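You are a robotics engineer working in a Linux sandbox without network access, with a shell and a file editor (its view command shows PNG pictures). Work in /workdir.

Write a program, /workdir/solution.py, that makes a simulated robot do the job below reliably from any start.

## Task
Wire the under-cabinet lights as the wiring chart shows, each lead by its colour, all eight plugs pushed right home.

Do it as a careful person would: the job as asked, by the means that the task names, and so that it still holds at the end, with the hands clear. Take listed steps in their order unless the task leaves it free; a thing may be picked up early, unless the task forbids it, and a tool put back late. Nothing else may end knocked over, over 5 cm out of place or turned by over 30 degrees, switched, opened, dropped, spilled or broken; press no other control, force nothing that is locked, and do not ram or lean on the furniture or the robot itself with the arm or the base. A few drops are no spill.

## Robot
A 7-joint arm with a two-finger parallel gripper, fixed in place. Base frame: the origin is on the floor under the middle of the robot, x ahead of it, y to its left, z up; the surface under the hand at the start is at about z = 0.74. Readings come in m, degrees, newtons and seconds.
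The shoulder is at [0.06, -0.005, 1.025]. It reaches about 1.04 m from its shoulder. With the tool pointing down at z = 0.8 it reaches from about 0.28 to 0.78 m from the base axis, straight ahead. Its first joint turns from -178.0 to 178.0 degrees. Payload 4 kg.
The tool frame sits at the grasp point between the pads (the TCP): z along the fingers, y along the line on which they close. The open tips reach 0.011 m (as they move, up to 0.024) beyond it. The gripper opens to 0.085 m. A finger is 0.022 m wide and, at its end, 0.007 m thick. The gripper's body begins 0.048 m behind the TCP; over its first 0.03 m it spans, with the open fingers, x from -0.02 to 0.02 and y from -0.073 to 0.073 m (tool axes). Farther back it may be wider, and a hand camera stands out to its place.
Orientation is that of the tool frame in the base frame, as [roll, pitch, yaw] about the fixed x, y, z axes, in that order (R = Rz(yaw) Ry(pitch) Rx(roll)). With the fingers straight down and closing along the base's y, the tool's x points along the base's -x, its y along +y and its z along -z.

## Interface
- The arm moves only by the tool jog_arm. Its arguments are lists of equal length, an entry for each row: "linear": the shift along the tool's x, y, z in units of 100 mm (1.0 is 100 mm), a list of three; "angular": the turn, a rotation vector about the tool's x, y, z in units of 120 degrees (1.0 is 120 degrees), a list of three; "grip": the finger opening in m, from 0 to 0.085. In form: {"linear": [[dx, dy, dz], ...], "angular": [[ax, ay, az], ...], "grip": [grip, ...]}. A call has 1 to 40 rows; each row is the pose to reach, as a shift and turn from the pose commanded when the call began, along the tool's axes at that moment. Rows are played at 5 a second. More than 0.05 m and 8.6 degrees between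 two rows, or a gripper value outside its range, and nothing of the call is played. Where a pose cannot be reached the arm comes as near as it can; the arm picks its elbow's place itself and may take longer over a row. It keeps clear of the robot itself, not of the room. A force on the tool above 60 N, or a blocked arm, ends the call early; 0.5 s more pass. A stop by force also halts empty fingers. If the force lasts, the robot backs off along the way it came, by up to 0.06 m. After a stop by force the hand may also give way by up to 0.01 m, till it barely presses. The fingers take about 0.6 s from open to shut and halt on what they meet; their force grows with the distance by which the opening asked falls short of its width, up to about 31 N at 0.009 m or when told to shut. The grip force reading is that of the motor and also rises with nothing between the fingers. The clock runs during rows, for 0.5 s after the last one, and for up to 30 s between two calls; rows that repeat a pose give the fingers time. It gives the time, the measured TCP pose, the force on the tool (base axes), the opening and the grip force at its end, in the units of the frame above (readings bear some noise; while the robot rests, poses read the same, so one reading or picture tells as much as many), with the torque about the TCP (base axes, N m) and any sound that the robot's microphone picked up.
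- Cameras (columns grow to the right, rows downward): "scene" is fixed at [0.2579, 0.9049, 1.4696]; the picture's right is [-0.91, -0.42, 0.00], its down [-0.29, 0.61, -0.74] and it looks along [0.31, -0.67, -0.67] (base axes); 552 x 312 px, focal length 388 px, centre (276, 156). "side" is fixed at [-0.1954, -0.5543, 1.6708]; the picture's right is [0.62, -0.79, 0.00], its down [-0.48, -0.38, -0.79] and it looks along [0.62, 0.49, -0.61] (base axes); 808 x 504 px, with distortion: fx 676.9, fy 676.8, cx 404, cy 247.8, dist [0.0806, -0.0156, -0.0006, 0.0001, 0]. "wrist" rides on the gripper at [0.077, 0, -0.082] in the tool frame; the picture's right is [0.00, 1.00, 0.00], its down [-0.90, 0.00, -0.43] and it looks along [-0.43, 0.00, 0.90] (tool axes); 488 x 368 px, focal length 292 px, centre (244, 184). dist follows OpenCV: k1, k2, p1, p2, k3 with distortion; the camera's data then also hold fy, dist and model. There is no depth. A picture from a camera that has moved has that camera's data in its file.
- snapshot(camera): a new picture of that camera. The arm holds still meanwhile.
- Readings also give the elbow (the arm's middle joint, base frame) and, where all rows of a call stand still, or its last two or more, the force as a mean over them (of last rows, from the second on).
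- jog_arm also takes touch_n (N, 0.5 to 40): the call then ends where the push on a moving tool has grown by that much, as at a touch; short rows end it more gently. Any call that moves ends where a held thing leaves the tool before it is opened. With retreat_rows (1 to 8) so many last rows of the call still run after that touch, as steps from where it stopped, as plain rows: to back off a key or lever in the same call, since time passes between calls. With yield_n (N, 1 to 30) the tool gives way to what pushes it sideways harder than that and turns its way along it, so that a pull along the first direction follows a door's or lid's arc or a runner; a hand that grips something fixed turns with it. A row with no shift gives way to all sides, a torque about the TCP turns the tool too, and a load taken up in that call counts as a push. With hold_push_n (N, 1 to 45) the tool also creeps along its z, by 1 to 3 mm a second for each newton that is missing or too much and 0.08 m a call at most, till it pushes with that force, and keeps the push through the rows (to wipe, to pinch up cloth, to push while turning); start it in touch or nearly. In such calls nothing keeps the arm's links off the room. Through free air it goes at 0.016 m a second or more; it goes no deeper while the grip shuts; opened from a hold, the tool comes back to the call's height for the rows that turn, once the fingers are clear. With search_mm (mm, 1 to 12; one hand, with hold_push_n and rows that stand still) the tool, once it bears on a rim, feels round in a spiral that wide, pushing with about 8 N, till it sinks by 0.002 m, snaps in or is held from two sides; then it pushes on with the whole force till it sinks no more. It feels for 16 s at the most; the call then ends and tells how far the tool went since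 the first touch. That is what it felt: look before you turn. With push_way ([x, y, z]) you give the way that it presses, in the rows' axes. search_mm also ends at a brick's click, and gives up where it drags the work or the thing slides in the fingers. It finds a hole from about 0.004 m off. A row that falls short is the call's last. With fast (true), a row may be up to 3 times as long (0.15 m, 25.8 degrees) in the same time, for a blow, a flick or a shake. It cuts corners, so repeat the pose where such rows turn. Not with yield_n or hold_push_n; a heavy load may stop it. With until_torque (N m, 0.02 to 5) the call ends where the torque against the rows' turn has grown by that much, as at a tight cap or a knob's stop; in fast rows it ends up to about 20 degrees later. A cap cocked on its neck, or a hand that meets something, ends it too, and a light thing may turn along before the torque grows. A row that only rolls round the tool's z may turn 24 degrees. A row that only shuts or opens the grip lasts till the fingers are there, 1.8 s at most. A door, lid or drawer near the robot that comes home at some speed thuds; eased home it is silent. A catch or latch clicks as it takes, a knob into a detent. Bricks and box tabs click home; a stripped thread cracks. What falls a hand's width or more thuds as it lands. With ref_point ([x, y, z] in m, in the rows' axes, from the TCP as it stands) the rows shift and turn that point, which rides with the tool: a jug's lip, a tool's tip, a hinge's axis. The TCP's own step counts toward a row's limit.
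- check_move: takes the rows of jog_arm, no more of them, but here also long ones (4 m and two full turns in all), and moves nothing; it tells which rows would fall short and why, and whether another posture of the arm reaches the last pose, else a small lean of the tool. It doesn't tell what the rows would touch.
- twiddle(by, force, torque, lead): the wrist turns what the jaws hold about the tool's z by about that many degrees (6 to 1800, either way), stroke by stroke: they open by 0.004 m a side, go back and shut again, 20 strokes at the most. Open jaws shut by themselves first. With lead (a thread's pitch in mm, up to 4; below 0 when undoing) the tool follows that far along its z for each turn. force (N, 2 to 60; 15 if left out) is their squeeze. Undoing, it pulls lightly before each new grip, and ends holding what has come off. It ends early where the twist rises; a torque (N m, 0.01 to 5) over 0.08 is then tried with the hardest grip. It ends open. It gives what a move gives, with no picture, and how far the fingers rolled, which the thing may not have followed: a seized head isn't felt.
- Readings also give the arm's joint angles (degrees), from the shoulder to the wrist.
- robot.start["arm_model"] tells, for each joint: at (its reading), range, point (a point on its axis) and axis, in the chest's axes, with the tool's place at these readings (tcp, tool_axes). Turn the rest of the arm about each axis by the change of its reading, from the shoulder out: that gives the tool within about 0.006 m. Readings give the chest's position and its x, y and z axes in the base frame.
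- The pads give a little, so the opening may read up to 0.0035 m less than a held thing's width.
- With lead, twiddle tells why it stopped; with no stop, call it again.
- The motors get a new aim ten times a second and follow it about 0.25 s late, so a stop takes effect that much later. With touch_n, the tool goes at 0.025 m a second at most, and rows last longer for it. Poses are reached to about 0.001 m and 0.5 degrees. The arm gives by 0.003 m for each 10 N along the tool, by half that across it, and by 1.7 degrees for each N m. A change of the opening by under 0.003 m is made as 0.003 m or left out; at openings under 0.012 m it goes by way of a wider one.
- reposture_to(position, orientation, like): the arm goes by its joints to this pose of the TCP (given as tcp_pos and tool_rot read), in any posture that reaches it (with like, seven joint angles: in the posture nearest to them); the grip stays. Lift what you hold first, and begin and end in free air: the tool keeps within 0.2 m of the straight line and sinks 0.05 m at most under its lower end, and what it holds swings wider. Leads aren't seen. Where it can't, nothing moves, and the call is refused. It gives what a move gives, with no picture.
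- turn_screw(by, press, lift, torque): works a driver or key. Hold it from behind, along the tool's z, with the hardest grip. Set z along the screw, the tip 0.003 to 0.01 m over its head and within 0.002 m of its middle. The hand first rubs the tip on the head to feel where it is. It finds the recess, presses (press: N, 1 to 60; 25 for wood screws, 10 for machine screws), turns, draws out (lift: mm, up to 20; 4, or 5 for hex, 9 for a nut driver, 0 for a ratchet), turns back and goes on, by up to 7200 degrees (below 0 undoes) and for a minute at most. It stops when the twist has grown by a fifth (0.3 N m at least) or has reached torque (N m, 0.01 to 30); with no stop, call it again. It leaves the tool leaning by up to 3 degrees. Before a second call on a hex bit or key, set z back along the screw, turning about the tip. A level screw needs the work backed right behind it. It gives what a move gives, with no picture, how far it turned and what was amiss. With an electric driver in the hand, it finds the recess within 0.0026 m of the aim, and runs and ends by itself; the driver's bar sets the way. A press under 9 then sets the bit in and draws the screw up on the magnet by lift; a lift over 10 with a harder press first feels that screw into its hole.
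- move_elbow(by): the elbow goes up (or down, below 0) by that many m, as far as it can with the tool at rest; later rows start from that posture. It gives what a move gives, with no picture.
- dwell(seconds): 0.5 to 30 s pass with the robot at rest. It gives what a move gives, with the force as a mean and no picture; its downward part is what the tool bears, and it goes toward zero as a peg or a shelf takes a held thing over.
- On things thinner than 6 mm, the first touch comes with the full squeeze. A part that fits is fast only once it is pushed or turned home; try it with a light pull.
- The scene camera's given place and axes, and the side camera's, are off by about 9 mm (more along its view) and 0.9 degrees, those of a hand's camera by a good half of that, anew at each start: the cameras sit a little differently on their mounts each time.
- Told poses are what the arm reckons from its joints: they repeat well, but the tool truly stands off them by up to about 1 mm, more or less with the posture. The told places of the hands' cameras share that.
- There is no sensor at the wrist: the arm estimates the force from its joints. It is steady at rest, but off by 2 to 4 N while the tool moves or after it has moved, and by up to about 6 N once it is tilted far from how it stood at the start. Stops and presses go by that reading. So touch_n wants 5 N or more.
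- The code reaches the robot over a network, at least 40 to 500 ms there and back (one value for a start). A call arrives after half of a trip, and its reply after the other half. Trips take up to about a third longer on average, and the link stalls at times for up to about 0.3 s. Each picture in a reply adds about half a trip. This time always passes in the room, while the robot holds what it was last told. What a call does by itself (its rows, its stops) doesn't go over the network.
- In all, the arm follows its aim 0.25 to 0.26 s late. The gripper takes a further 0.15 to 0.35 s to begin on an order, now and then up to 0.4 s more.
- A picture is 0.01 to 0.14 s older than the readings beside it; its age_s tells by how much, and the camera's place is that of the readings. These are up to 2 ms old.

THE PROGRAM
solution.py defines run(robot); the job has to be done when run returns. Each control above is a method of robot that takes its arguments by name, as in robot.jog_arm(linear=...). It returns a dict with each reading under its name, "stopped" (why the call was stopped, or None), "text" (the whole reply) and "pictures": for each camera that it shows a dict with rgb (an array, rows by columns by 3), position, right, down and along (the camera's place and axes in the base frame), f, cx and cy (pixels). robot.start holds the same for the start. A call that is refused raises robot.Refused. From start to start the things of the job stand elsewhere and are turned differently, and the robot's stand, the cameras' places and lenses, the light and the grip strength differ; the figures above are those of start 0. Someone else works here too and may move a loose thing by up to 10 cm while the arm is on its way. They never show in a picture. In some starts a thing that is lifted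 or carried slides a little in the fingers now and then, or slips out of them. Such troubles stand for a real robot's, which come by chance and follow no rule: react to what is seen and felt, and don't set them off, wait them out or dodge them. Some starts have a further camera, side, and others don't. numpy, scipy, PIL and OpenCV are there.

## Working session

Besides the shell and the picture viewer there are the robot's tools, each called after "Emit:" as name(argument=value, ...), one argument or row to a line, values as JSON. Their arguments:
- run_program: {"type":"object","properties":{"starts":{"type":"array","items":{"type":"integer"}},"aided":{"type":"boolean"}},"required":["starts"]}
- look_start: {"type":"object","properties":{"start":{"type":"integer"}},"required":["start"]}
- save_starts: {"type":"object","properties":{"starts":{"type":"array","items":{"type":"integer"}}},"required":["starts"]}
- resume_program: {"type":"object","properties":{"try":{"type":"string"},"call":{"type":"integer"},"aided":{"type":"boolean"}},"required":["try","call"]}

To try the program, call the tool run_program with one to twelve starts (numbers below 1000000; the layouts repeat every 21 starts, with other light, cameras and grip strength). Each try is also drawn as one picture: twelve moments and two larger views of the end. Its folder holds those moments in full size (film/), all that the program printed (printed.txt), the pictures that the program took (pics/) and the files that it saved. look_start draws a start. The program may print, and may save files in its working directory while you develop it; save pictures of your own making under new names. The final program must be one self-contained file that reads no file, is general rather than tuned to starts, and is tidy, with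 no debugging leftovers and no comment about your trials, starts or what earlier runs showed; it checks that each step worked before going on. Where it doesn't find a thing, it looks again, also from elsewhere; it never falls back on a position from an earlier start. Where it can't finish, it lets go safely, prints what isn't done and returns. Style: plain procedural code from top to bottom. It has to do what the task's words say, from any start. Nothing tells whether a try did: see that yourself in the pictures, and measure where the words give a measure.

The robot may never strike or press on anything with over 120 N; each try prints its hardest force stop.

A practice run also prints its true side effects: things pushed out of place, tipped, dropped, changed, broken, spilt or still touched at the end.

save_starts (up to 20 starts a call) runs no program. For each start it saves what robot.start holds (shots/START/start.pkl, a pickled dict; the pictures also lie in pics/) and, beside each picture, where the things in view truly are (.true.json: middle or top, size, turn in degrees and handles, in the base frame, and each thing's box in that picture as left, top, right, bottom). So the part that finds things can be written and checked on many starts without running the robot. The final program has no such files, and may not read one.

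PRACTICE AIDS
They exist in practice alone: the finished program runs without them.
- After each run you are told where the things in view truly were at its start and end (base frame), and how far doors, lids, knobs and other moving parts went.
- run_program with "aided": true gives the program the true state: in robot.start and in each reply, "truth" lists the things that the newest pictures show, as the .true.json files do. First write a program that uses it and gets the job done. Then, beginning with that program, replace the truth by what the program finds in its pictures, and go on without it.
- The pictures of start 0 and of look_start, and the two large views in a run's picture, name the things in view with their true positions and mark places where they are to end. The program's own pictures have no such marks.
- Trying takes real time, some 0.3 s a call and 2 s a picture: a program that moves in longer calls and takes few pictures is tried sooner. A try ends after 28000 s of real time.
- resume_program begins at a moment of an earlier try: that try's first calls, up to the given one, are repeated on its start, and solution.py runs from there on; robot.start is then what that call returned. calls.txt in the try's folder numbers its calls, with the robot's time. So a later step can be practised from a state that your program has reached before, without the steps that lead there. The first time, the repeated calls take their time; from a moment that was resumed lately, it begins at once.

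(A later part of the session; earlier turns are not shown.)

Emit:
run_program(
  starts=[0,1,3,7,8,10,13,15,17,18,20],
)

```text
start 0: the program ran to its end; ended at 41 s after 34 calls; force stops 0; side effects: none; picture: runs/008_start0/film.png
truly, at the start (base frame, m): black lead middle [0.642, 0.416, 0.743]; black plug middle [0.647, 0.609, 0.747], turned -96.0 degrees; black plug middle [0.638, 0.224, 0.747], turned -121.0 degrees; red lead middle [0.693, 0.03, 0.743]; red plug middle [0.687, 0.282, 0.747], turned 124.0 degrees; red plug middle [0.699, -0.223, 0.747], turned -132.0 degrees; blue lead middle [0.756, 0.213, 0.743]; blue plug middle [0.799, 0.502, 0.747], turned -137.0 degrees; blue plug middle [0.71, -0.076, 0.75], turned -4.0 degrees; white lead middle [0.749, 0.125, 0.744]; white plug middle [0.74, 0.387, 0.747], turned -98.0 degrees; white plug middle [0.757, -0.136, 0.747], turned -37.0 degrees
truly, at the end (base frame, m): black lead middle [0.642, 0.416, 0.743]; black plug middle [0.647, 0.609, 0.747], turned -96.0 degrees; black plug middle [0.638, 0.224, 0.747], turned -121.0 degrees; red lead middle [0.693, 0.03, 0.743]; red plug middle [0.687, 0.282, 0.747], turned 124.0 degrees; red plug middle [0.699, -0.223, 0.747], turned -132.0 degrees; blue lead middle [0.756, 0.213, 0.743]; blue plug middle [0.799, 0.502, 0.747], turned -137.0 degrees; blue plug middle [0.71, -0.076, 0.75], turned -4.0 degrees; white lead middle [0.749, 0.125, 0.744]; white plug middle [0.74, 0.387, 0.747], turned -98.0 degrees; white plug middle [0.757, -0.136, 0.747], turned -37.0 degrees
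 6.2
move [0.5649 0.5    0.9931] err [ 0.2  0.4 -0.2] [-0.3  0.2 -0.1] F [2.4, -1.8, 1.8] open 0.0853 0.0 J [ 53  48  -1  47  22  70 -58] t 8.8
move [0.5649 0.2    0.9931] err [-0.3 -0.2 -0.1] [0.1 0.1 0.1] F [1.0, -1.5, -0.2] open 0.0853 0.0 J [ 27  20  -1  97  18  41 -39] t 11.0
move [ 0.5649 -0.1     0.9931] err [-0.6 -0.2 -0.7] [0.1 0.2 0. ] F [0.5, -0.8, 0.1] open 0.0853 0.0 J [-20  16  -6 104  -7  36  20] t 13.2
move [0.5    0.0684 0.9059] err [-0.2 -0.1  0.3] [ 0.  -0.1  0.2] F [2.3, 0.2, -1.4] open 0.0853 0.1 J [-18  30 -30 100   6  52  79] t 16.4
move [ 0.4258 -0.2258  0.8893] err [-0.1 -0.1 -0.8] [ 0.1 -0.1  0.2] F [1.0, 0.1, 1.1] open 0.0853 0.1 J [-45  20 -23 122  39  26 122] t 18.6
move [ 0.4543 -0.0343  0.8893] err [-0.1  0.1  0.2] [ 0.1 -0.1 -0.2] F [1.2, -2.7, -0.2] open 0.0853 0.0 J [-26  18 -32 128  44  25 118] t 20.4
move [0.4604 0.15   0.8893] err [-0.3  0.2  0.2] [0.1 0.1 0.1] F [0.9, -2.5, -0.9] open 0.0853 0.1 J [ -2  23 -37 122  50  32 108] t 22.1
move [0.4604 0.3    0.8893] err [ 0.3  0.8 -0.4] [ 0.   0.1 -0. ] F [2.5, 0.4, -1.2] open 0.0853 0.1 J [ 21  33 -36 105  51  45  94] t 23.5
move [0.4604 0.45   0.8893] err [ 0.1  0.2 -1. ] [-0.1  0.2 -0. ] F [1.2, -1.3, 0.2] open 0.0853 0.1 J [ 38  45 -34  81  50  60  92] t 24.9
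move [0.4604 0.6    0.8893] err [-0.2  0.2 -0.3] [0.  0.2 0. ] F [2.6, -2.1, 0.0] open 0.0853 0.1 J [ 54  62 -32  41  48  77 101] t 26.4
move [0.38  0.223 0.868] err [0.  0.1 0.4] [-0.  -0.1 -0.2] F [1.7, -1.3, -0.9] open 0.0853 0.0 J [ 15  28 -28 112  18  45  38] t 29.6
move [0.4384 0.3    0.9059] err [-0.2  0.6  0.5] [-0.  -0.1 -0.1] F [1.9, 0.3, 1.4] open 0.0853 0.1 J [ 43  27   0 100   9  46 -49] t 33.0
move [0.39 0.2  0.8 ] err [0.  0.4 0.2] [0.3 0.  0. ] F [1.7, -0.6, -2.1] open 0.0853 0.1 J [ 28  33  -4 117   4  31 -35] t 34.4
move [0.39 0.2  0.8 ] err [-0.3  0.2  0. ] [ 0.2  0.2 -0. ] F [1.5, 0.0, -2.5] open 0.0245 0.1 J [ 28  33  -4 117   4  31 -35] t 36.9
move [0.39  0.2   0.772] err [-0.1  0.4  0. ] [ 0.1  0.2 -0. ] F [1.6, 0.0, -0.4] open 0.0245 0.1 J [ 28  36  -4 118   4  26 -35] t 37.7
move [0.39  0.2   0.755] err [0.1 0.6 8.8] [ 0.2  0.2 -0. ] F [0.5, 0.1, -0.1] open 0.0245 0.1 J [ 28  38  -3 118   4  25 -35] t 39.6
   >> stopped in row 7: the force on the tool changed by as much as was asked; the commanded pose now lies on the row's line, as far along as the tool got
move [0.39 0.2  0.85] err [-0.4  0.3  0.7] [-0.  -0.1 -0. ] F [0.8, 0.0, -0.6] open 0.0245 0.2 J [ 27  26  -5 114   3  40 -34] t 41.0

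start 1: the program ran to its end; ended at 44 s after 34 calls; force stops 0; side effects: none; picture: runs/008_start1/film.png
truly, at the start (base frame, m): black lead middle [0.626, 0.31, 0.744]; black plug middle [0.611, 0.497, 0.747], turned -89.0 degrees; black plug middle [0.555, 0.146, 0.748], turned -135.0 degrees; red lead middle [0.617, 0.15, 0.743]; red plug middle [0.575, 0.398, 0.747], turned 114.0 degrees; red plug middle [0.66, -0.099, 0.747], turned -101.0 degrees; blue lead middle [0.636, 0.295, 0.744]; blue plug middle [0.654, 0.586, 0.747], turned -29.0 degrees; blue plug middle [0.58, 0.008, 0.747], turned -123.0 degrees; white lead middle [0.716, 0.12, 0.743]; white plug middle [0.697, 0.382, 0.747], turned -82.0 degrees; white plug middle [0.734, -0.142, 0.747], turned -88.0 degrees
truly, at the end (base frame, m): black lead middle [0.626, 0.31, 0.744]; black plug middle [0.611, 0.497, 0.747], turned -89.0 degrees; black plug middle [0.555, 0.146, 0.748], turned -135.0 degrees; red lead middle [0.617, 0.15, 0.743]; red plug middle [0.575, 0.398, 0.747], turned 114.0 degrees; red plug middle [0.66, -0.099, 0.747], turned -101.0 degrees; blue lead middle [0.636, 0.295, 0.744]; blue plug middle [0.654, 0.586, 0.747], turned -29.0 degrees; blue plug middle [0.58, 0.008, 0.747], turned -123.0 degrees; white lead middle [0.716, 0.12, 0.743]; white plug middle [0.697, 0.382, 0.747], turned -82.0 degrees; white plug middle [0.734, -0.142, 0.747], turned -88.0 degrees
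.5649 0.5    0.9931] err [-0.5  0.3 -0. ] [ 0.   0.4 -0.2] F [-0.7, 0.1, 0.6] open 0.0852 0.1 J [ 65  50  33  48  -7  69 -45] t 8.8
move [0.5649 0.2    0.9931] err [-0.4 -0.1 -0.4] [ 0.  -0.1  0. ] F [-1.4, -0.3, -0.1] open 0.0852 0.0 J [ 51  22  32  98  -2  40 -22] t 11.2
move [ 0.5649 -0.1     0.9931] err [ 0.2 -0.6  0.4] [-0.  0. -0.] F [-1.2, -0.2, -1.0] open 0.0852 0.0 J [  5  16  26 105 -24  39  34] t 13.5
move [0.5    0.0684 0.9059] err [-0.2 -0.2 -0.5] [-0.1 -0.1 -0.1] F [0.8, -1.2, 0.0] open 0.0852 0.0 J [  3  27   2 100 -13  53  97] t 16.8
move [ 0.4258 -0.2258  0.8893] err [ 0.8 -0.3 -0.3] [0.1 0.2 0.3] F [-0.4, -1.4, -0.6] open 0.0852 0.1 J [-21  18   6 122  14  22 146] t 19.1
move [ 0.4543 -0.0343  0.8893] err [-0.7  0.2  0.5] [ 0.1 -0.1 -0.3] F [0.0, -0.1, -0.3] open 0.0852 0.1 J [  1  15   1 129  21  19 141] t 21.0
move [0.4604 0.15   0.8893] err [0.3 0.9 0.1] [-0.1 -0.   0.1] F [0.8, -0.7, -1.1] open 0.0852 0.1 J [ 22  19  -6 122  28  24 128] t 22.7
move [0.4604 0.3    0.8893] err [-0.   0.3 -0.3] [ 0.1 -0.1  0.1] F [-0.4, -0.1, -0.3] open 0.0852 0.0 J [ 43  28  -4 106  28  35 112] t 24.4
move [0.4604 0.45   0.8893] err [-0.2  0.4 -0.1] [-0.2 -0.  -0.1] F [0.1, -0.8, -1.0] open 0.0852 0.0 J [ 54  40  -4  81  26  50 107] t 25.9
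move [0.4604 0.6    0.8893] err [-0.3  0.2 -0.3] [-0.2  0.1 -0.1] F [-0.2, -1.5, -1.5] open 0.0852 0.1 J [ 62  59  -6  42  24  72 109] t 27.4
move [0.38  0.223 0.868] err [ 0.3 -0.2  0.2] [ 0.3 -0.1 -0.2] F [-0.1, 0.1, 0.5] open 0.0852 0.1 J [ 40  24   7 113  -4  43  59] t 30.8
move [0.4384 0.3    0.9059] err [0.2 0.1 0.6] [-0.   0.  -0.3] F [-0.3, -1.3, -0.3] open 0.0852 0.1 J [ 67  30  36 101 -15  47 -27] t 34.2
move [0.39 0.2  0.8 ] err [0.1 0.  0. ] [0.1 0.2 0.1] F [0.8, -0.3, -0.7] open 0.0852 0.0 J [ 48  34  24 118 -25  34  -6] t 36.6
move [0.39 0.2  0.8 ] err [-0.2 -0.5 -0.1] [0.1 0.2 0.1] F [0.5, -0.8, 1.1] open 0.0248 0.2 J [ 48  34  24 118 -25  34  -6] t 39.5
move [0.39  0.2   0.772] err [-0.1 -0.4 -0.2] [0.1 0.2 0.1] F [1.0, -1.3, 0.2] open 0.0248 0.0 J [ 46  37  21 118 -27  29  -4] t 40.5
move [0.39  0.2   0.755] err [-0.3  0.4  8.9] [0.1 0.2 0.2] F [0.1, -0.9, 1.0] open 0.0248 0.1 J [ 46  38  20 119 -28  28  -4] t 42.4
   >> stopped in row 6: the force on the tool changed by as much as was asked; the commanded pose now lies on the row's line, as far along as the tool got
move [0.39 0.2  0.85] err [ 0.  -0.8  0.3] [ 0.1 -0.1 -0.1] F [-0.2, -1.2, -1.2] open 0.0248 0.0 J [ 51  28  28 115 -19  42 -11] t 43.7

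start 3: the program ran to its end; ended at 44 s after 34 calls; force stops 0; side effects: none; picture: runs/008_start3/film.png
truly, at the start (base frame, m): black lead middle [0.739, 0.285, 0.743]; black plug middle [0.785, 0.472, 0.747], turned -116.0 degrees; black plug middle [0.693, 0.097, 0.747], turned 139.0 degrees; red lead middle [0.615, 0.131, 0.743]; red plug middle [0.617, 0.384, 0.747], turned -120.0 degrees; red plug middle [0.613, -0.121, 0.747], turned -126.0 degrees; blue lead middle [0.78, 0.195, 0.744]; blue plug middle [0.844, 0.479, 0.747], turned -98.0 degrees; blue plug middle [0.716, -0.086, 0.747], turned -145.0 degrees; white lead middle [0.765, 0.032, 0.745]; white plug middle [0.69, 0.283, 0.747], turned -87.0 degrees; white plug middle [0.817, -0.221, 0.747], turned -72.0 degrees
truly, at the end (base frame, m): black lead middle [0.739, 0.285, 0.743]; black plug middle [0.785, 0.472, 0.747], turned -116.0 degrees; black plug middle [0.693, 0.097, 0.747], turned 139.0 degrees; red lead middle [0.615, 0.131, 0.743]; red plug middle [0.617, 0.384, 0.747], turned -120.0 degrees; red plug middle [0.613, -0.121, 0.747], turned -126.0 degrees; blue lead middle [0.78, 0.195, 0.744]; blue plug middle [0.844, 0.479, 0.747], turned -98.0 degrees; blue plug middle [0.716, -0.086, 0.747], turned -145.0 degrees; white lead middle [0.765, 0.032, 0.745]; white plug middle [0.69, 0.283, 0.747], turned -87.0 degrees; white plug middle [0.817, -0.221, 0.747], turned -72.0 degrees
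] t 6.2
move [0.5649 0.5    0.9931] err [ 0.5  0.  -0. ] [-0.3  0.1 -0.3] F [1.4, -0.1, -1.0] open 0.0853 0.0 J [ 48  49 -15  47  34  73 -63] t 8.7
move [0.5649 0.2    0.9931] err [ 0.3 -0.8  0.2] [ 0.  -0.1  0. ] F [0.7, 0.8, -0.4] open 0.0853 0.2 J [ 13  22 -20  97  30  44 -49] t 11.2
move [ 0.5649 -0.1     0.9931] err [ 0.2 -0.6  0.1] [ 0.  -0.1  0.1] F [-1.1, 0.0, 0.1] open 0.0853 0.0 J [-35  18 -26 103   4  36   9] t 13.5
move [0.5    0.0684 0.9059] err [0.3 0.2 0.4] [-0.  -0.1 -0. ] F [0.4, 0.6, 0.4] open 0.0853 0.1 J [-30  36 -49  99  21  55  65] t 16.8
move [ 0.4258 -0.2258  0.8893] err [ 0.  -0.4 -0.2] [0.2 0.1 0.1] F [0.0, 0.6, 0.1] open 0.0853 0.1 J [-63  26 -48 121  56  35 106] t 19.1
move [ 0.4543 -0.0343  0.8893] err [-0.2  0.1 -0.3] [ 0.1  0.1 -0.1] F [-0.5, -0.5, 0.0] open 0.0853 0.0 J [-43  24 -55 127  60  34 103] t 21.2
move [0.4604 0.15   0.8893] err [-0.1  0.2  0.3] [-0.1  0.1 -0. ] F [0.9, -0.7, -1.8] open 0.0853 0.0 J [-15  30 -58 121  63  42  96] t 23.0
move [0.4604 0.3    0.8893] err [0.1 0.1 0.4] [-0.1  0.1 -0.1] F [0.8, -0.4, -0.3] open 0.0853 0.1 J [ 11  39 -54 105  62  55  85] t 24.7
move [0.4604 0.45   0.8893] err [-0.1  0.2 -0.1] [-0.3  0.1 -0.2] F [0.0, 0.6, -1.2] open 0.0853 0.2 J [ 31  51 -50  80  62  68  86] t 26.2
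move [0.4604 0.6    0.8893] err [ 1.6 -0.6  1.4] [-0.   0.  -0.1] F [-0.7, -0.2, 1.1] open 0.0853 0.0 J [ 51  65 -46  41  60  81  98] t 28.5
move [0.38  0.223 0.868] err [0.5 0.8 0.1] [-0.1  0.1 -0. ] F [0.3, -0.7, -0.2] open 0.0853 0.0 J [  2  34 -47 111  32  50  24] t 32.7
move [0.4384 0.3    0.9059] err [0.4 1.1 0.6] [-0.  -0.2 -0.2] F [-0.8, -0.9, -0.2] open 0.0853 0.0 J [ 29  29 -19  99  22  48 -60] t 36.0
move [0.39 0.2  0.8 ] err [-0.7  0.4 -0.2] [0.1 0.  0. ] F [0.7, 1.0, -0.2] open 0.0853 0.0 J [ 17  34 -20 116  20  32 -51] t 37.7
move [0.39 0.2  0.8 ] err [0.  0.5 0.1] [ 0.  -0.1  0. ] F [0.9, 0.7, -0.5] open 0.0253 0.1 J [ 17  34 -20 116  20  32 -51] t 39.8
move [0.39  0.2   0.772] err [ 0.   0.3 -0.5] [0. 0. 0.] F [1.0, 2.2, -0.2] open 0.0253 0.1 J [ 19  38 -17 117  22  28 -52] t 40.6
move [0.39  0.2   0.755] err [0.4 1.1 8.8] [ 0.  -0.1  0. ] F [0.8, 2.2, -0.3] open 0.0248 0.0 J [ 20  39 -16 118  23  26 -53] t 42.5
   >> stopped in row 6: the force on the tool changed by as much as was asked; the commanded pose now lies on the row's line, as far along as the tool got
move [0.39 0.2  0.85] err [-0.1 -0.5  0.2] [ 0.1 -0.1  0. ] F [1.4, 0.5, -0.6] open 0.0253 0.1 J [ 15  28 -22 114  16  41 -47] t 43.8

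start 7: the program ran to its end; ended at 44 s after 34 calls; force stops 0; side effects: none; picture: runs/008_start7/film.png
truly, at the start (base frame, m): black lead middle [0.609, 0.365, 0.743]; black plug middle [0.635, 0.556, 0.747], turned -103.0 degrees; black plug middle [0.583, 0.174, 0.747], turned -128.0 degrees; red lead middle [0.61, 0.155, 0.743]; red plug middle [0.631, 0.407, 0.747], turned -145.0 degrees; red plug middle [0.589, -0.097, 0.747], turned 140.0 degrees; blue lead middle [0.679, 0.373, 0.743]; blue plug middle [0.75, 0.657, 0.747], turned 98.0 degrees; blue plug middle [0.587, 0.097, 0.748], turned -116.0 degrees; white lead middle [0.736, 0.219, 0.745]; white plug middle [0.679, 0.472, 0.748], turned -82.0 degrees; white plug middle [0.781, -0.035, 0.747], turned 162.0 degrees
truly, at the end (base frame, m): black lead middle [0.609, 0.365, 0.743]; black plug middle [0.635, 0.556, 0.747], turned -103.0 degrees; black plug middle [0.583, 0.174, 0.747], turned -128.0 degrees; red lead middle [0.61, 0.155, 0.743]; red plug middle [0.631, 0.407, 0.747], turned -145.0 degrees; red plug middle [0.589, -0.097, 0.747], turned 140.0 degrees; blue lead middle [0.679, 0.373, 0.743]; blue plug middle [0.75, 0.657, 0.747], turned 98.0 degrees; blue plug middle [0.587, 0.097, 0.748], turned -116.0 degrees; white lead middle [0.736, 0.219, 0.745]; white plug middle [0.679, 0.472, 0.748], turned -82.0 degrees; white plug middle [0.781, -0.035, 0.747], turned 162.0 degrees
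0.5649 0.5    0.9931] err [-0.2  0.1 -0.7] [-0.2  0.3  0.1] F [0.3, -2.1, -0.9] open 0.0851 0.1 J [ 48  49 -13  47  32  72 -62] t 8.7
move [0.5649 0.2    0.9931] err [-0.4  0.9  0.1] [-0.   0.2  0.2] F [0.2, -0.7, -1.0] open 0.0851 0.0 J [ 16  21 -16  97  27  44 -46] t 11.6
move [ 0.5649 -0.1     0.9931] err [ 0.2  0.5 -0.5] [0.2 0.2 0.3] F [-0.5, -2.1, -1.5] open 0.0851 0.0 J [-34  18 -24 103   3  36  11] t 13.9
move [0.5    0.0684 0.9059] err [-0.6  0.4 -0.5] [ 0.1 -0.2 -0.1] F [0.3, -0.2, 0.9] open 0.0851 0.1 J [-29  35 -47 100  19  54  67] t 17.9
move [ 0.4258 -0.2258  0.8893] err [-0.9  0.1 -0.1] [0.2 0.2 0.1] F [-0.6, -0.1, -0.8] open 0.0851 0.1 J [-60  25 -44 121  53  33 109] t 20.2
move [ 0.4543 -0.0343  0.8893] err [-0.6  0.3  0.2] [-0.1  0.3 -0.1] F [-0.9, -0.7, -1.4] open 0.0851 0.1 J [-41  23 -52 127  57  33 105] t 21.9
move [0.4604 0.15   0.8893] err [-0.2  0.7 -0.3] [ 0.   0.1 -0.1] F [-0.4, 0.1, 0.6] open 0.0851 0.2 J [-13  29 -54 121  61  40  97] t 23.5
move [0.4604 0.3    0.8893] err [ 0.6 -0.5  1. ] [ 0.2 -0.  -0.1] F [0.6, -0.5, -0.2] open 0.0851 0.1 J [ 12  38 -51 105  60  53  86] t 25.7
move [0.4604 0.45   0.8893] err [ 0.3 -0.2  0.2] [ 0.   0.2 -0.2] F [1.2, -1.6, -1.6] open 0.0851 0.1 J [ 32  50 -48  80  60  67  86] t 27.1
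move [0.4604 0.6    0.8893] err [0.2 0.5 0.6] [ 0.2 -0.  -0.1] F [0.6, -1.9, -1.3] open 0.0851 0.1 J [ 52  64 -44  41  59  80  98] t 29.3
move [0.38  0.223 0.868] err [-0.2  0.2  0.6] [ 0.3 -0.3 -0.2] F [1.0, -0.5, 0.8] open 0.0851 0.1 J [  4  32 -44 112  29  48  26] t 32.6
move [0.4384 0.3    0.9059] err [0.1 1.1 0. ] [ 0.   0.1 -0.1] F [1.2, -0.6, -0.9] open 0.0851 0.0 J [ 32  28 -16  99  20  48 -58] t 35.8
move [0.39 0.2  0.8 ] err [-0.3  0.1 -0.1] [0.  0.  0.1] F [0.7, -1.9, -0.3] open 0.0851 0.1 J [ 18  34 -18 116  19  32 -49] t 37.2
move [0.39 0.2  0.8 ] err [-0.5  0.4 -0.1] [0.  0.  0.1] F [0.7, -0.6, -0.6] open 0.0249 0.0 J [ 18  34 -18 116  19  32 -49] t 39.5
move [0.39  0.2   0.772] err [-0.2  0.6  0.5] [-0.   0.1  0.2] F [0.4, -0.7, 0.0] open 0.0249 0.0 J [ 20  38 -16 117  21  28 -51] t 40.3
move [0.39  0.2   0.755] err [0.3 0.4 8.6] [0.  0.  0.1] F [0.6, -0.5, 0.0] open 0.0249 0.0 J [ 20  39 -15 118  21  26 -51] t 42.3
   >> stopped in row 7: the force on the tool changed by as much as was asked; the commanded pose now lies on the row's line, as far along as the tool got
move [0.39 0.2  0.85] err [-0.4  0.1  0.3] [ 0.  -0.1  0. ] F [0.8, -0.3, 0.2] open 0.0249 0.0 J [ 16  28 -21 114  15  41 -46] t 43.7

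start 8: the program ran to its end; ended at 47 s after 34 calls; force stops 0; side effects: none; picture: runs/008_start8/film.png
truly, at the start (base frame, m): black lead middle [0.601, 0.461, 0.745]; black plug middle [0.627, 0.652, 0.747], turned 48.0 degrees; black plug middle [0.546, 0.279, 0.748], turned -116.0 degrees; red lead middle [0.618, 0.2, 0.743]; red plug middle [0.573, 0.449, 0.747], turned 117.0 degrees; red plug middle [0.663, -0.048, 0.747], turned 111.0 degrees; blue lead middle [0.568, 0.318, 0.743]; blue plug middle [0.56, 0.61, 0.747], turned 86.0 degrees; blue plug middle [0.577, 0.025, 0.747], turned 174.0 degrees; white lead middle [0.67, 0.122, 0.743]; white plug middle [0.705, 0.382, 0.747], turned -113.0 degrees; white plug middle [0.637, -0.139, 0.747], turned -165.0 degrees
truly, at the end (base frame, m): black lead middle [0.601, 0.461, 0.745]; black plug middle [0.627, 0.652, 0.747], turned 48.0 degrees; black plug middle [0.546, 0.279, 0.748], turned -116.0 degrees; red lead middle [0.618, 0.2, 0.743]; red plug middle [0.573, 0.449, 0.747], turned 117.0 degrees; red plug middle [0.663, -0.048, 0.747], turned 111.0 degrees; blue lead middle [0.568, 0.318, 0.743]; blue plug middle [0.56, 0.61, 0.747], turned 86.0 degrees; blue plug middle [0.577, 0.025, 0.747], turned 174.0 degrees; white lead middle [0.67, 0.122, 0.743]; white plug middle [0.705, 0.382, 0.747], turned -113.0 degrees; white plug middle [0.637, -0.139, 0.747], turned -165.0 degrees
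] t 6.3
move [0.5649 0.5    0.9931] err [ 0.2  0.6 -0.2] [-0.2  0.1 -0.3] F [-0.3, 1.4, 0.6] open 0.0853 0.0 J [ 67  51  38  48 -12  69 -43] t 8.9
move [0.5649 0.2    0.9931] err [-0.3  0.2  0.5] [ 0.3  0.1 -0.1] F [0.7, -0.4, 1.5] open 0.0853 0.1 J [ 56  23  40  98  -9  40 -16] t 11.5
move [ 0.5649 -0.1     0.9931] err [0.2 0.4 0.5] [ 0.1  0.1 -0.1] F [-1.1, 1.6, 0.4] open 0.0853 0.0 J [ 10  17  33 105 -27  40  37] t 14.0
move [0.5    0.0684 0.9059] err [ 0.   0.5 -0.3] [-0.1 -0.2 -0.1] F [-0.6, 0.4, 0.3] open 0.0853 0.0 J [  8  27   8 101 -17  54 100] t 17.5
move [ 0.4258 -0.2258  0.8893] err [0.2 0.1 0.7] [-0.  -0.   0.1] F [0.9, -0.6, 0.3] open 0.0853 0.1 J [-17  18  12 123  10  21 150] t 20.0
move [ 0.4543 -0.0343  0.8893] err [0.5 0.5 0.9] [-0.1  0.3  0. ] F [0.8, 0.5, 0.4] open 0.0853 0.0 J [  4  15   5 128  17  19 145] t 21.9
move [0.4604 0.15   0.8893] err [ 0.5  0.8 -0.1] [-0.3  0.1 -0.1] F [-0.2, 0.9, 1.8] open 0.0853 0.0 J [ 28  18   1 122  23  23 134] t 23.8
move [0.4604 0.3    0.8893] err [ 0.3 -0.8  0.5] [-0.1  0.1 -0. ] F [0.2, -0.2, 0.1] open 0.0853 0.1 J [ 47  27   2 106  23  34 117] t 26.3
move [0.4604 0.45   0.8893] err [0.7 0.1 0.2] [-0.3  0.2 -0.1] F [-2.1, -0.4, -0.7] open 0.0853 0.1 J [ 57  40   2  81  21  49 111] t 28.0
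move [0.4604 0.6    0.8893] err [0.6 0.3 0.1] [-0.1  0.2 -0. ] F [-0.1, 2.3, 0.5] open 0.0853 0.0 J [ 64  59  -1  42  19  71 111] t 30.5
move [0.38  0.223 0.868] err [ 0.7 -0.7  1.4] [ 0.1 -0.1 -0.2] F [-0.4, 0.4, 1.0] open 0.0853 0.1 J [ 44  24  13 113  -8  43  63] t 34.0
move [0.4384 0.3    0.9059] err [0.7 0.3 0. ] [-0.   0.1  0.2] F [-1.5, -0.1, -0.7] open 0.0853 0.0 J [ 71  31  42 101 -20  48 -22] t 38.3
move [0.39 0.2  0.8 ] err [0.3 0.3 0.1] [ 0.1 -0.1  0.2] F [0.1, 1.4, 1.3] open 0.0853 0.0 J [ 53  35  31 118 -31  35  -1] t 40.1
move [0.39 0.2  0.8 ] err [0.2 0.3 0.1] [ 0.1 -0.1  0.2] F [0.2, 1.3, 1.1] open 0.0252 0.0 J [ 53  35  31 118 -31  35  -1] t 42.6
move [0.39  0.2   0.772] err [ 0.4 -0.1 -0.3] [ 0.  -0.1  0.2] F [0.3, 1.3, 0.4] open 0.0252 0.0 J [ 50  38  27 119 -34  31   2] t 43.7
move [0.39  0.2   0.755] err [ 0.3 -0.2  8.5] [ 0.  -0.1  0.2] F [0.7, 0.1, 1.8] open 0.0252 0.5 J [ 50  39  26 119 -35  29   3] t 45.6
   >> stopped in row 6: the force on the tool changed by as much as was asked; the commanded pose now lies on the row's line, as far along as the tool got
move [0.39 0.2  0.85] err [-0.1 -0.1  0.6] [ 0.2 -0.1  0. ] F [-1.2, 0.7, -1.1] open 0.0252 0.1 J [ 57  29  35 116 -24  43  -6] t 47.2

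start 10: the program ran to its end; ended at 43 s after 34 calls; force stops 0; side effects: none; picture: runs/008_start10/film.png
truly, at the start (base frame, m): black lead middle [0.656, 0.307, 0.744]; black plug middle [0.709, 0.492, 0.747], turned 156.0 degrees; black plug middle [0.602, 0.122, 0.748], turned -107.0 degrees; red lead middle [0.616, 0.22, 0.743]; red plug middle [0.63, 0.472, 0.747], turned -103.0 degrees; red plug middle [0.603, -0.032, 0.747], turned -114.0 degrees; blue lead middle [0.726, 0.311, 0.743]; blue plug middle [0.773, 0.6, 0.747], turned -95.0 degrees; blue plug middle [0.678, 0.023, 0.747], turned -125.0 degrees; white lead middle [0.568, 0.041, 0.743]; white plug middle [0.562, 0.304, 0.747], turned -84.0 degrees; white plug middle [0.574, -0.222, 0.747], turned -79.0 degrees
truly, at the end (base frame, m): black lead middle [0.656, 0.307, 0.744]; black plug middle [0.709, 0.492, 0.747], turned 156.0 degrees; black plug middle [0.602, 0.122, 0.748], turned -107.0 degrees; red lead middle [0.616, 0.22, 0.743]; red plug middle [0.63, 0.472, 0.747], turned -103.0 degrees; red plug middle [0.603, -0.032, 0.747], turned -114.0 degrees; blue lead middle [0.726, 0.311, 0.743]; blue plug middle [0.773, 0.6, 0.747], turned -95.0 degrees; blue plug middle [0.678, 0.023, 0.747], turned -125.0 degrees; white lead middle [0.568, 0.041, 0.743]; white plug middle [0.562, 0.304, 0.747], turned -84.0 degrees; white plug middle [0.574, -0.222, 0.747], turned -79.0 degrees
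0.5    0.9931] err [ 0.2 -0.4  0.1] [-0.4 -0.  -0.1] F [-3.7, -0.9, 2.9] open 0.0853 0.0 J [ 57  48  10  48  13  69 -54] t 8.8
move [0.5649 0.2    0.9931] err [ 0.1 -0.3  0.5] [-0.   0.   0.1] F [-3.2, 0.8, 0.1] open 0.0853 0.1 J [ 35  20   9  98  12  40 -34] t 11.4
move [ 0.5649 -0.1     0.9931] err [0.4 0.2 0.1] [0.1 0.  0.1] F [-2.9, -0.1, -0.1] open 0.0853 0.0 J [-12  16   4 104 -13  37  24] t 13.8
move [0.5    0.0684 0.9059] err [ 0.5 -0.3  0. ] [-0.2 -0.1 -0.3] F [-1.5, -1.7, 0.8] open 0.0853 0.0 J [-12  28 -20 100   0  52  84] t 17.1
move [ 0.4258 -0.2258  0.8893] err [ 0.2 -0.2  0.1] [0.2 0.1 0.2] F [-1.8, 2.0, 1.2] open 0.0853 0.0 J [-36  19 -12 122  30  24 130] t 19.5
move [ 0.4543 -0.0343  0.8893] err [-0.2  0.1  0.3] [-0.3  0.1 -0.1] F [-3.4, 0.2, 1.3] open 0.0853 0.0 J [-17  16 -22 128  38  23 124] t 21.4
move [0.4604 0.15   0.8893] err [-0.1  0.3 -0.3] [-0.1  0.1  0.1] F [-4.2, -0.4, -0.1] open 0.0853 0.1 J [  7  21 -26 122  42  28 115] t 23.3
move [0.4604 0.3    0.8893] err [-0.1  1.  -0.4] [-0.1  0.1 -0. ] F [-3.3, 1.7, 2.2] open 0.0853 0.0 J [ 28  30 -25 105  44  42  99] t 24.9
move [0.4604 0.45   0.8893] err [-0.4  0.  -0.2] [0.  0.1 0. ] F [-3.0, -0.1, 0.4] open 0.0853 0.0 J [ 42  43 -26  81  43  56  96] t 26.6
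move [0.4604 0.6    0.8893] err [-0.1 -0.2 -0.3] [-0.2  0.2 -0.1] F [-2.7, 0.0, 0.6] open 0.0853 0.0 J [ 56  61 -25  41  41  75 103] t 28.2
move [0.38  0.223 0.868] err [ 0.1 -0.4  0.3] [-0.  -0.3  0. ] F [-1.5, -0.5, 1.0] open 0.0853 0.1 J [ 22  26 -17 112  11  44  44] t 31.6
move [0.4384 0.3    0.9059] err [-0.  -0.2 -0.2] [-0.2 -0.1 -0.1] F [-3.2, -0.1, 1.1] open 0.0853 0.0 J [ 51  27  12 100   2  46 -42] t 34.9
move [0.39 0.2  0.8 ] err [-0.1 -0.1 -0.4] [ 0.3 -0.2  0.1] F [-2.3, 0.1, 0.3] open 0.0853 0.1 J [ 34  32   5 117  -5  30 -26] t 36.5
move [0.39 0.2  0.8 ] err [ 0.2 -0.4 -0.1] [-0.1 -0.   0.1] F [-0.8, 0.5, 1.0] open 0.0253 0.0 J [ 35  32   5 117  -5  31 -26] t 38.9
move [0.39  0.2   0.772] err [ 0.2  0.  -0.4] [-0.1 -0.   0.1] F [-1.3, -0.4, 0.7] open 0.0253 0.1 J [ 34  36   4 118  -6  26 -26] t 39.8
move [0.39  0.2   0.755] err [0.8 0.3 8.9] [-0.1 -0.   0.1] F [-0.6, -0.1, 2.6] open 0.0253 0.1 J [ 34  37   4 118  -6  25 -25] t 41.7
   >> stopped in row 6: the force on the tool changed by as much as was asked; the commanded pose now lies on the row's line, as far along as the tool got
move [0.39 0.2  0.85] err [-0.5 -0.3  0. ] [ 0.  -0.1  0. ] F [-1.8, -1.7, 0.8] open 0.0253 0.2 J [ 36  26   6 115  -4  40 -27] t 43.2

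start 13: the program ran to its end; ended at 43 s after 34 calls; force stops 0; side effects: none; picture: runs/008_start13/film.png
truly, at the start (base frame, m): black lead middle [0.614, 0.41, 0.745]; black plug middle [0.602, 0.602, 0.747], turned -15.0 degrees; black plug middle [0.637, 0.219, 0.748], turned -78.0 degrees; red lead middle [0.641, 0.145, 0.744]; red plug middle [0.735, 0.353, 0.748], turned -145.0 degrees; red plug middle [0.632, -0.103, 0.747], turned 143.0 degrees; blue lead middle [0.656, 0.416, 0.743]; blue plug middle [0.637, 0.707, 0.747], turned -90.0 degrees; blue plug middle [0.673, 0.124, 0.748], turned -88.0 degrees; white lead middle [0.657, 0.209, 0.743]; white plug middle [0.617, 0.467, 0.747], turned 172.0 degrees; white plug middle [0.701, -0.048, 0.747], turned -57.0 degrees
truly, at the end (base frame, m): black lead middle [0.614, 0.41, 0.745]; black plug middle [0.602, 0.602, 0.747], turned -15.0 degrees; black plug middle [0.637, 0.219, 0.748], turned -78.0 degrees; red lead middle [0.641, 0.145, 0.744]; red plug middle [0.735, 0.353, 0.748], turned -145.0 degrees; red plug middle [0.632, -0.103, 0.747], turned 143.0 degrees; blue lead middle [0.656, 0.416, 0.743]; blue plug middle [0.637, 0.707, 0.747], turned -90.0 degrees; blue plug middle [0.673, 0.124, 0.748], turned -88.0 degrees; white lead middle [0.657, 0.209, 0.743]; white plug middle [0.617, 0.467, 0.747], turned 172.0 degrees; white plug middle [0.701, -0.048, 0.747], turned -57.0 degrees
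  96   4  61 -24] t 6.2
move [0.5649 0.5    0.9931] err [0.1 1.  0.2] [-0.2  0.  -0.1] F [0.8, 1.1, 1.8] open 0.0851 0.0 J [ 54  48   3  48  19  70 -57] t 8.8
move [0.5649 0.2    0.9931] err [ 0.  -0.1  0.8] [ 0.1 -0.1  0. ] F [0.0, 2.3, 2.4] open 0.0851 0.1 J [ 29  20   2  98  16  41 -38] t 11.2
move [ 0.5649 -0.1     0.9931] err [ 0.1  0.2 -0.4] [0.1 0.  0. ] F [1.4, -0.7, 1.5] open 0.0851 0.0 J [-18  16  -3 104  -9  36  21] t 13.5
move [0.5    0.0684 0.9059] err [0.4 0.9 0.9] [0.1 0.  0.1] F [0.7, -1.0, 3.3] open 0.0851 0.1 J [-16  30 -27  99   4  52  81] t 16.9
move [ 0.4258 -0.2258  0.8893] err [-0.2  0.4 -0.7] [0.3 0.1 0.2] F [2.9, 0.7, 1.7] open 0.0851 0.0 J [-43  20 -20 122  36  25 125] t 19.2
move [ 0.4543 -0.0343  0.8893] err [0.9 1.3 0. ] [0.  0.1 0.1] F [1.6, 1.8, 2.3] open 0.0851 0.1 J [-24  17 -29 128  42  24 120] t 21.0
move [0.4604 0.15   0.8893] err [0.3 0.2 0.1] [-0.2  0.1  0.1] F [-0.3, 1.2, 2.2] open 0.0851 0.0 J [  0  22 -34 121  48  31 110] t 22.7
move [0.4604 0.3    0.8893] err [ 0.5 -0.6  0.3] [0.1 0.1 0.1] F [2.0, 0.3, 0.5] open 0.0851 0.0 J [ 22  32 -34 106  49  44  95] t 25.0
move [0.4604 0.45   0.8893] err [ 1.3 -0.4  0.2] [-0.1  0.2  0.1] F [-0.9, 1.6, 0.6] open 0.0851 0.0 J [ 39  45 -32  81  48  59  93] t 26.5
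move [0.4604 0.6    0.8893] err [-0.  -0.7  0.1] [-0.1  0.2  0.1] F [-1.4, -0.4, 1.8] open 0.0851 0.0 J [ 55  62 -31  41  47  77 102] t 28.0
move [0.38  0.223 0.868] err [ 0.4  0.7 -0.4] [-0.  -0.1  0. ] F [1.6, -0.6, 2.0] open 0.0851 0.1 J [ 17  27 -24 112  15  44  40] t 32.1
move [0.4384 0.3    0.9059] err [ 0.1  1.2 -0.4] [ 0.1 -0.2  0. ] F [0.7, -2.0, 0.2] open 0.0851 0.1 J [ 45  27   4 100   7  46 -47] t 35.4
move [0.39 0.2  0.8 ] err [ 0.3  0.9 -0.2] [ 0.2 -0.2  0.2] F [2.8, -0.5, 2.7] open 0.0851 0.1 J [ 30  32  -1 117   1  30 -32] t 36.9
move [0.39 0.2  0.8 ] err [ 0.4  0.8 -0.2] [ 0.2 -0.2  0.1] F [2.9, -0.5, 2.6] open 0.0251 0.0 J [ 30  32  -1 117   1  30 -32] t 39.0
move [0.39  0.2   0.772] err [0.3 0.2 0. ] [ 0.1 -0.1  0.1] F [1.8, -0.5, 2.7] open 0.0251 0.0 J [ 30  36  -1 118   1  26 -32] t 39.9
move [0.39  0.2   0.755] err [0.3 0.7 9.1] [ 0.1 -0.1  0.1] F [2.1, -0.2, 2.4] open 0.0251 0.0 J [ 30  37  -1 118   1  24 -32] t 41.7
   >> stopped in row 6: the force on the tool changed by as much as was asked; the commanded pose now lies on the row's line, as far along as the tool got
move [0.39 0.2  0.85] err [0.2 0.3 0.3] [ 0.1 -0.1  0. ] F [3.6, -1.0, 1.3] open 0.0251 0.1 J [ 30  26  -2 114   1  39 -32] t 43.1

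start 15: the program ran to its end; ended at 51 s after 34 calls; force stops 0; side effects: none; picture: runs/008_start15/film.png
truly, at the start (base frame, m): black lead middle [0.658, 0.283, 0.743]; black plug middle [0.68, 0.475, 0.747], turned -104.0 degrees; black plug middle [0.636, 0.092, 0.747], turned -132.0 degrees; red lead middle [0.624, -0.052, 0.743]; red plug middle [0.628, 0.2, 0.747], turned -125.0 degrees; red plug middle [0.62, -0.305, 0.747], turned -134.0 degrees; blue lead middle [0.72, 0.254, 0.743]; blue plug middle [0.698, 0.545, 0.747], turned -86.0 degrees; blue plug middle [0.74, -0.037, 0.747], turned -99.0 degrees; white lead middle [0.752, 0.113, 0.743]; white plug middle [0.753, 0.376, 0.747], turned 88.0 degrees; white plug middle [0.75, -0.15, 0.747], turned 95.0 degrees
truly, at the end (base frame, m): black lead middle [0.658, 0.283, 0.743]; black plug middle [0.68, 0.475, 0.747], turned -104.0 degrees; black plug middle [0.636, 0.092, 0.747], turned -132.0 degrees; red lead middle [0.624, -0.052, 0.743]; red plug middle [0.628, 0.2, 0.747], turned -125.0 degrees; red plug middle [0.62, -0.305, 0.747], turned -134.0 degrees; blue lead middle [0.72, 0.254, 0.743]; blue plug middle [0.698, 0.545, 0.747], turned -86.0 degrees; blue plug middle [0.74, -0.037, 0.747], turned -99.0 degrees; white lead middle [0.752, 0.113, 0.743]; white plug middle [0.753, 0.376, 0.747], turned 88.0 degrees; white plug middle [0.75, -0.15, 0.747], turned 95.0 degrees
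1 -12] t 6.4
move [0.5649 0.5    0.9931] err [-0.2 -0.4 -0.2] [-0.3 -0.1 -0. ] F [-0.6, 2.8, -0.6] open 0.0853 0.0 J [ 67  50  38  49 -11  69 -43] t 9.2
move [0.5649 0.2    0.9931] err [-0.3 -1.   0.1] [ 0.2 -0.1  0.2] F [-1.3, 2.2, 0.4] open 0.0853 0.0 J [ 56  23  40  99  -9  40 -16] t 11.9
move [ 0.5649 -0.1     0.9931] err [-0.1 -0.9  0.2] [ 0.  -0.1  0.1] F [0.0, 3.4, 0.0] open 0.0853 0.1 J [ 10  17  33 105 -28  40  38] t 14.6
move [0.5    0.0684 0.9059] err [ 0.  -0.4 -0.3] [-0.2 -0.1 -0. ] F [0.4, -0.3, 0.1] open 0.0853 0.1 J [  8  27   8 101 -17  54 100] t 18.3
move [ 0.4258 -0.2258  0.8893] err [-0.4 -0.7  0.1] [-0.1  0.1  0.1] F [1.2, 2.6, 0.0] open 0.0853 0.1 J [-17  18  12 123  10  21 150] t 21.0
move [ 0.4543 -0.0343  0.8893] err [-1.2 -0.3  0.2] [-0.2 -0.  -0.1] F [0.4, -0.7, -0.9] open 0.0853 0.1 J [  5  14   6 129  18  19 144] t 23.2
move [0.4604 0.15   0.8893] err [-0.4  0.5  0.5] [-0.  0.  0.] F [-0.8, 1.2, -0.4] open 0.0853 0.1 J [ 28  18   1 123  23  23 134] t 25.6
move [0.4604 0.3    0.8893] err [ 0.3 -1.1  0.2] [ 0.1 -0.  -0.1] F [-0.4, 1.7, 0.3] open 0.0853 0.1 J [ 47  27   3 107  23  34 117] t 28.3
move [0.4604 0.45   0.8893] err [0.8 0.  0.2] [ 0.1 -0.  -0.1] F [0.3, 1.4, 0.6] open 0.0853 0.1 J [ 58  40   2  82  21  49 111] t 31.0
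move [0.4604 0.6    0.8893] err [ 0.1 -0.2 -0.5] [-0.2 -0.  -0.1] F [-0.4, -0.8, 1.9] open 0.0853 0.0 J [ 64  59   0  42  19  71 111] t 32.9
move [0.38  0.223 0.868] err [ 0.1 -0.4  0.4] [ 0.1  0.1 -0.1] F [-0.5, 0.6, -0.2] open 0.0853 0.1 J [ 45  25  14 113  -9  44  64] t 36.8
move [0.4384 0.3    0.9059] err [0.5 0.1 0.7] [ 0.  -0.  -0.2] F [-0.3, -0.8, -1.0] open 0.0853 0.1 J [ 71  31  42 101 -20  48 -22] t 40.9
move [0.39 0.2  0.8 ] err [-0.6 -0.7 -0.4] [0.1 0.  0. ] F [0.6, 1.5, 0.9] open 0.0853 0.0 J [ 52  35  30 118 -30  35  -2] t 42.8
move [0.39 0.2  0.8 ] err [-0.2 -0.4  0. ] [0. 0. 0.] F [0.5, 1.1, 0.9] open 0.0252 0.0 J [ 52  35  30 118 -30  35  -2] t 45.3
move [0.39  0.2   0.772] err [ 0.3 -0.1  0.4] [0. 0. 0.] F [-1.5, 0.7, 1.3] open 0.0252 0.0 J [ 51  38  28 119 -34  31   2] t 46.6
move [0.39  0.2   0.755] err [ 0.8 -0.5  8.9] [0. 0. 0.] F [0.8, 1.1, 1.7] open 0.0252 0.0 J [ 50  39  26 119 -35  30   2] t 48.6
   >> stopped in row 7: the force on the tool changed by as much as was asked; the commanded pose now lies on the row's line, as far along as the tool got
move [0.39 0.2  0.85] err [-0.2  0.4  0.1] [ 0.1 -0.1  0. ] F [0.2, 2.0, -2.0] open 0.0252 0.1 J [ 57  29  35 115 -24  43  -7] t 50.4

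start 17: the program ran to its end; ended at 46 s after 34 calls; force stops 0; side effects: none; picture: runs/008_start17/film.png
truly, at the start (base frame, m): black lead middle [0.597, 0.26, 0.744]; black plug middle [0.603, 0.453, 0.747], turned 128.0 degrees; black plug middle [0.564, 0.07, 0.748], turned -100.0 degrees; red lead middle [0.615, 0.029, 0.743]; red plug middle [0.573, 0.277, 0.747], turned -163.0 degrees; red plug middle [0.657, -0.22, 0.747], turned 114.0 degrees; blue lead middle [0.635, 0.251, 0.743]; blue plug middle [0.651, 0.542, 0.747], turned -69.0 degrees; blue plug middle [0.61, -0.04, 0.748], turned -99.0 degrees; white lead middle [0.716, 0.053, 0.743]; white plug middle [0.707, 0.315, 0.747], turned -84.0 degrees; white plug middle [0.725, -0.21, 0.747], turned -90.0 degrees; wiring chart middle [0.842, 0.168, 0.873], turned -93.0 degrees
truly, at the end (base frame, m): black lead middle [0.597, 0.26, 0.744]; black plug middle [0.603, 0.453, 0.747], turned 128.0 degrees; black plug middle [0.564, 0.07, 0.748], turned -100.0 degrees; red lead middle [0.615, 0.029, 0.743]; red plug middle [0.573, 0.277, 0.747], turned -163.0 degrees; red plug middle [0.657, -0.22, 0.747], turned 114.0 degrees; blue lead middle [0.635, 0.251, 0.743]; blue plug middle [0.651, 0.542, 0.747], turned -69.0 degrees; blue plug middle [0.61, -0.04, 0.748], turned -99.0 degrees; white lead middle [0.716, 0.053, 0.743]; white plug middle [0.707, 0.315, 0.747], turned -84.0 degrees; white plug middle [0.725, -0.21, 0.747], turned -90.0 degrees; wiring chart middle [0.842, 0.168, 0.873], turned -93.0 degrees
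  0.9931] err [-0.2  0.7 -0.4] [-0.2 -0.   0.1] F [-0.6, -0.6, -1.5] open 0.0851 0.2 J [ 62  49  23  49   1  68 -49] t 8.8
move [0.5649 0.2    0.9931] err [ 0.3  0.4 -0.6] [-0.   0.   0.2] F [-0.6, 0.4, 0.2] open 0.0851 0.1 J [ 46  21  24  98   3  40 -26] t 12.0
move [ 0.5649 -0.1     0.9931] err [ 0.7  0.8 -0.2] [ 0.2 -0.1  0.3] F [-1.6, -0.5, -1.0] open 0.0851 0.0 J [ -2  16  17 104 -20  38  31] t 14.4
move [0.5    0.0684 0.9059] err [1.  0.1 0.3] [ 0.   0.2 -0.1] F [-0.4, -0.7, 0.3] open 0.0851 0.1 J [ -2  27  -6 100  -9  53  93] t 18.6
move [ 0.4258 -0.2258  0.8893] err [ 0.2 -0.4 -0.1] [0.2 0.1 0.1] F [-1.1, 0.0, -1.0] open 0.0851 0.1 J [-27  18   0 122  20  22 140] t 21.2
move [ 0.4543 -0.0343  0.8893] err [0.7 0.3 0.6] [-0.2 -0.   0. ] F [-1.5, 1.0, -1.0] open 0.0851 0.0 J [ -4  15  -6 128  26  20 136] t 23.0
move [0.4604 0.15   0.8893] err [0.2 0.4 0.2] [-0.   0.  -0.1] F [-0.7, -0.5, -0.8] open 0.0851 0.1 J [ 17  19 -12 122  33  25 124] t 24.9
move [0.4604 0.3    0.8893] err [-0.   0.8 -0.5] [-0.1  0.1 -0.1] F [-1.5, -0.3, -1.1] open 0.0851 0.0 J [ 38  28 -11 106  34  37 108] t 26.7
move [0.4604 0.45   0.8893] err [ 0.2  0.7 -0.2] [-0.2  0.1 -0.1] F [-0.4, 0.3, -1.5] open 0.0851 0.1 J [ 50  41 -11  81  31  52 104] t 28.3
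move [0.4604 0.6    0.8893] err [ 0.4 -0.3  0.3] [-0.2  0.1 -0.1] F [-0.6, 0.4, -0.6] open 0.0851 0.1 J [ 60  60 -12  42  30  73 107] t 29.9
move [0.38  0.223 0.868] err [ 0.1 -0.7  0. ] [ 0.3 -0.2 -0.2] F [-1.5, -1.4, -0.5] open 0.0851 0.1 J [ 33  24  -2 113   1  43  54] t 33.4
move [0.4384 0.3    0.9059] err [0.7 0.2 0. ] [ 0.1 -0.  -0.1] F [-1.7, -0.2, -0.9] open 0.0851 0.0 J [ 61  28  27 101  -9  46 -32] t 36.8
move [0.39 0.2  0.8 ] err [ 0.  -0.9 -0.2] [-0.1  0.2  0.1] F [1.3, 1.0, -0.2] open 0.0851 0.0 J [ 43  33  17 117 -17  32 -14] t 38.5
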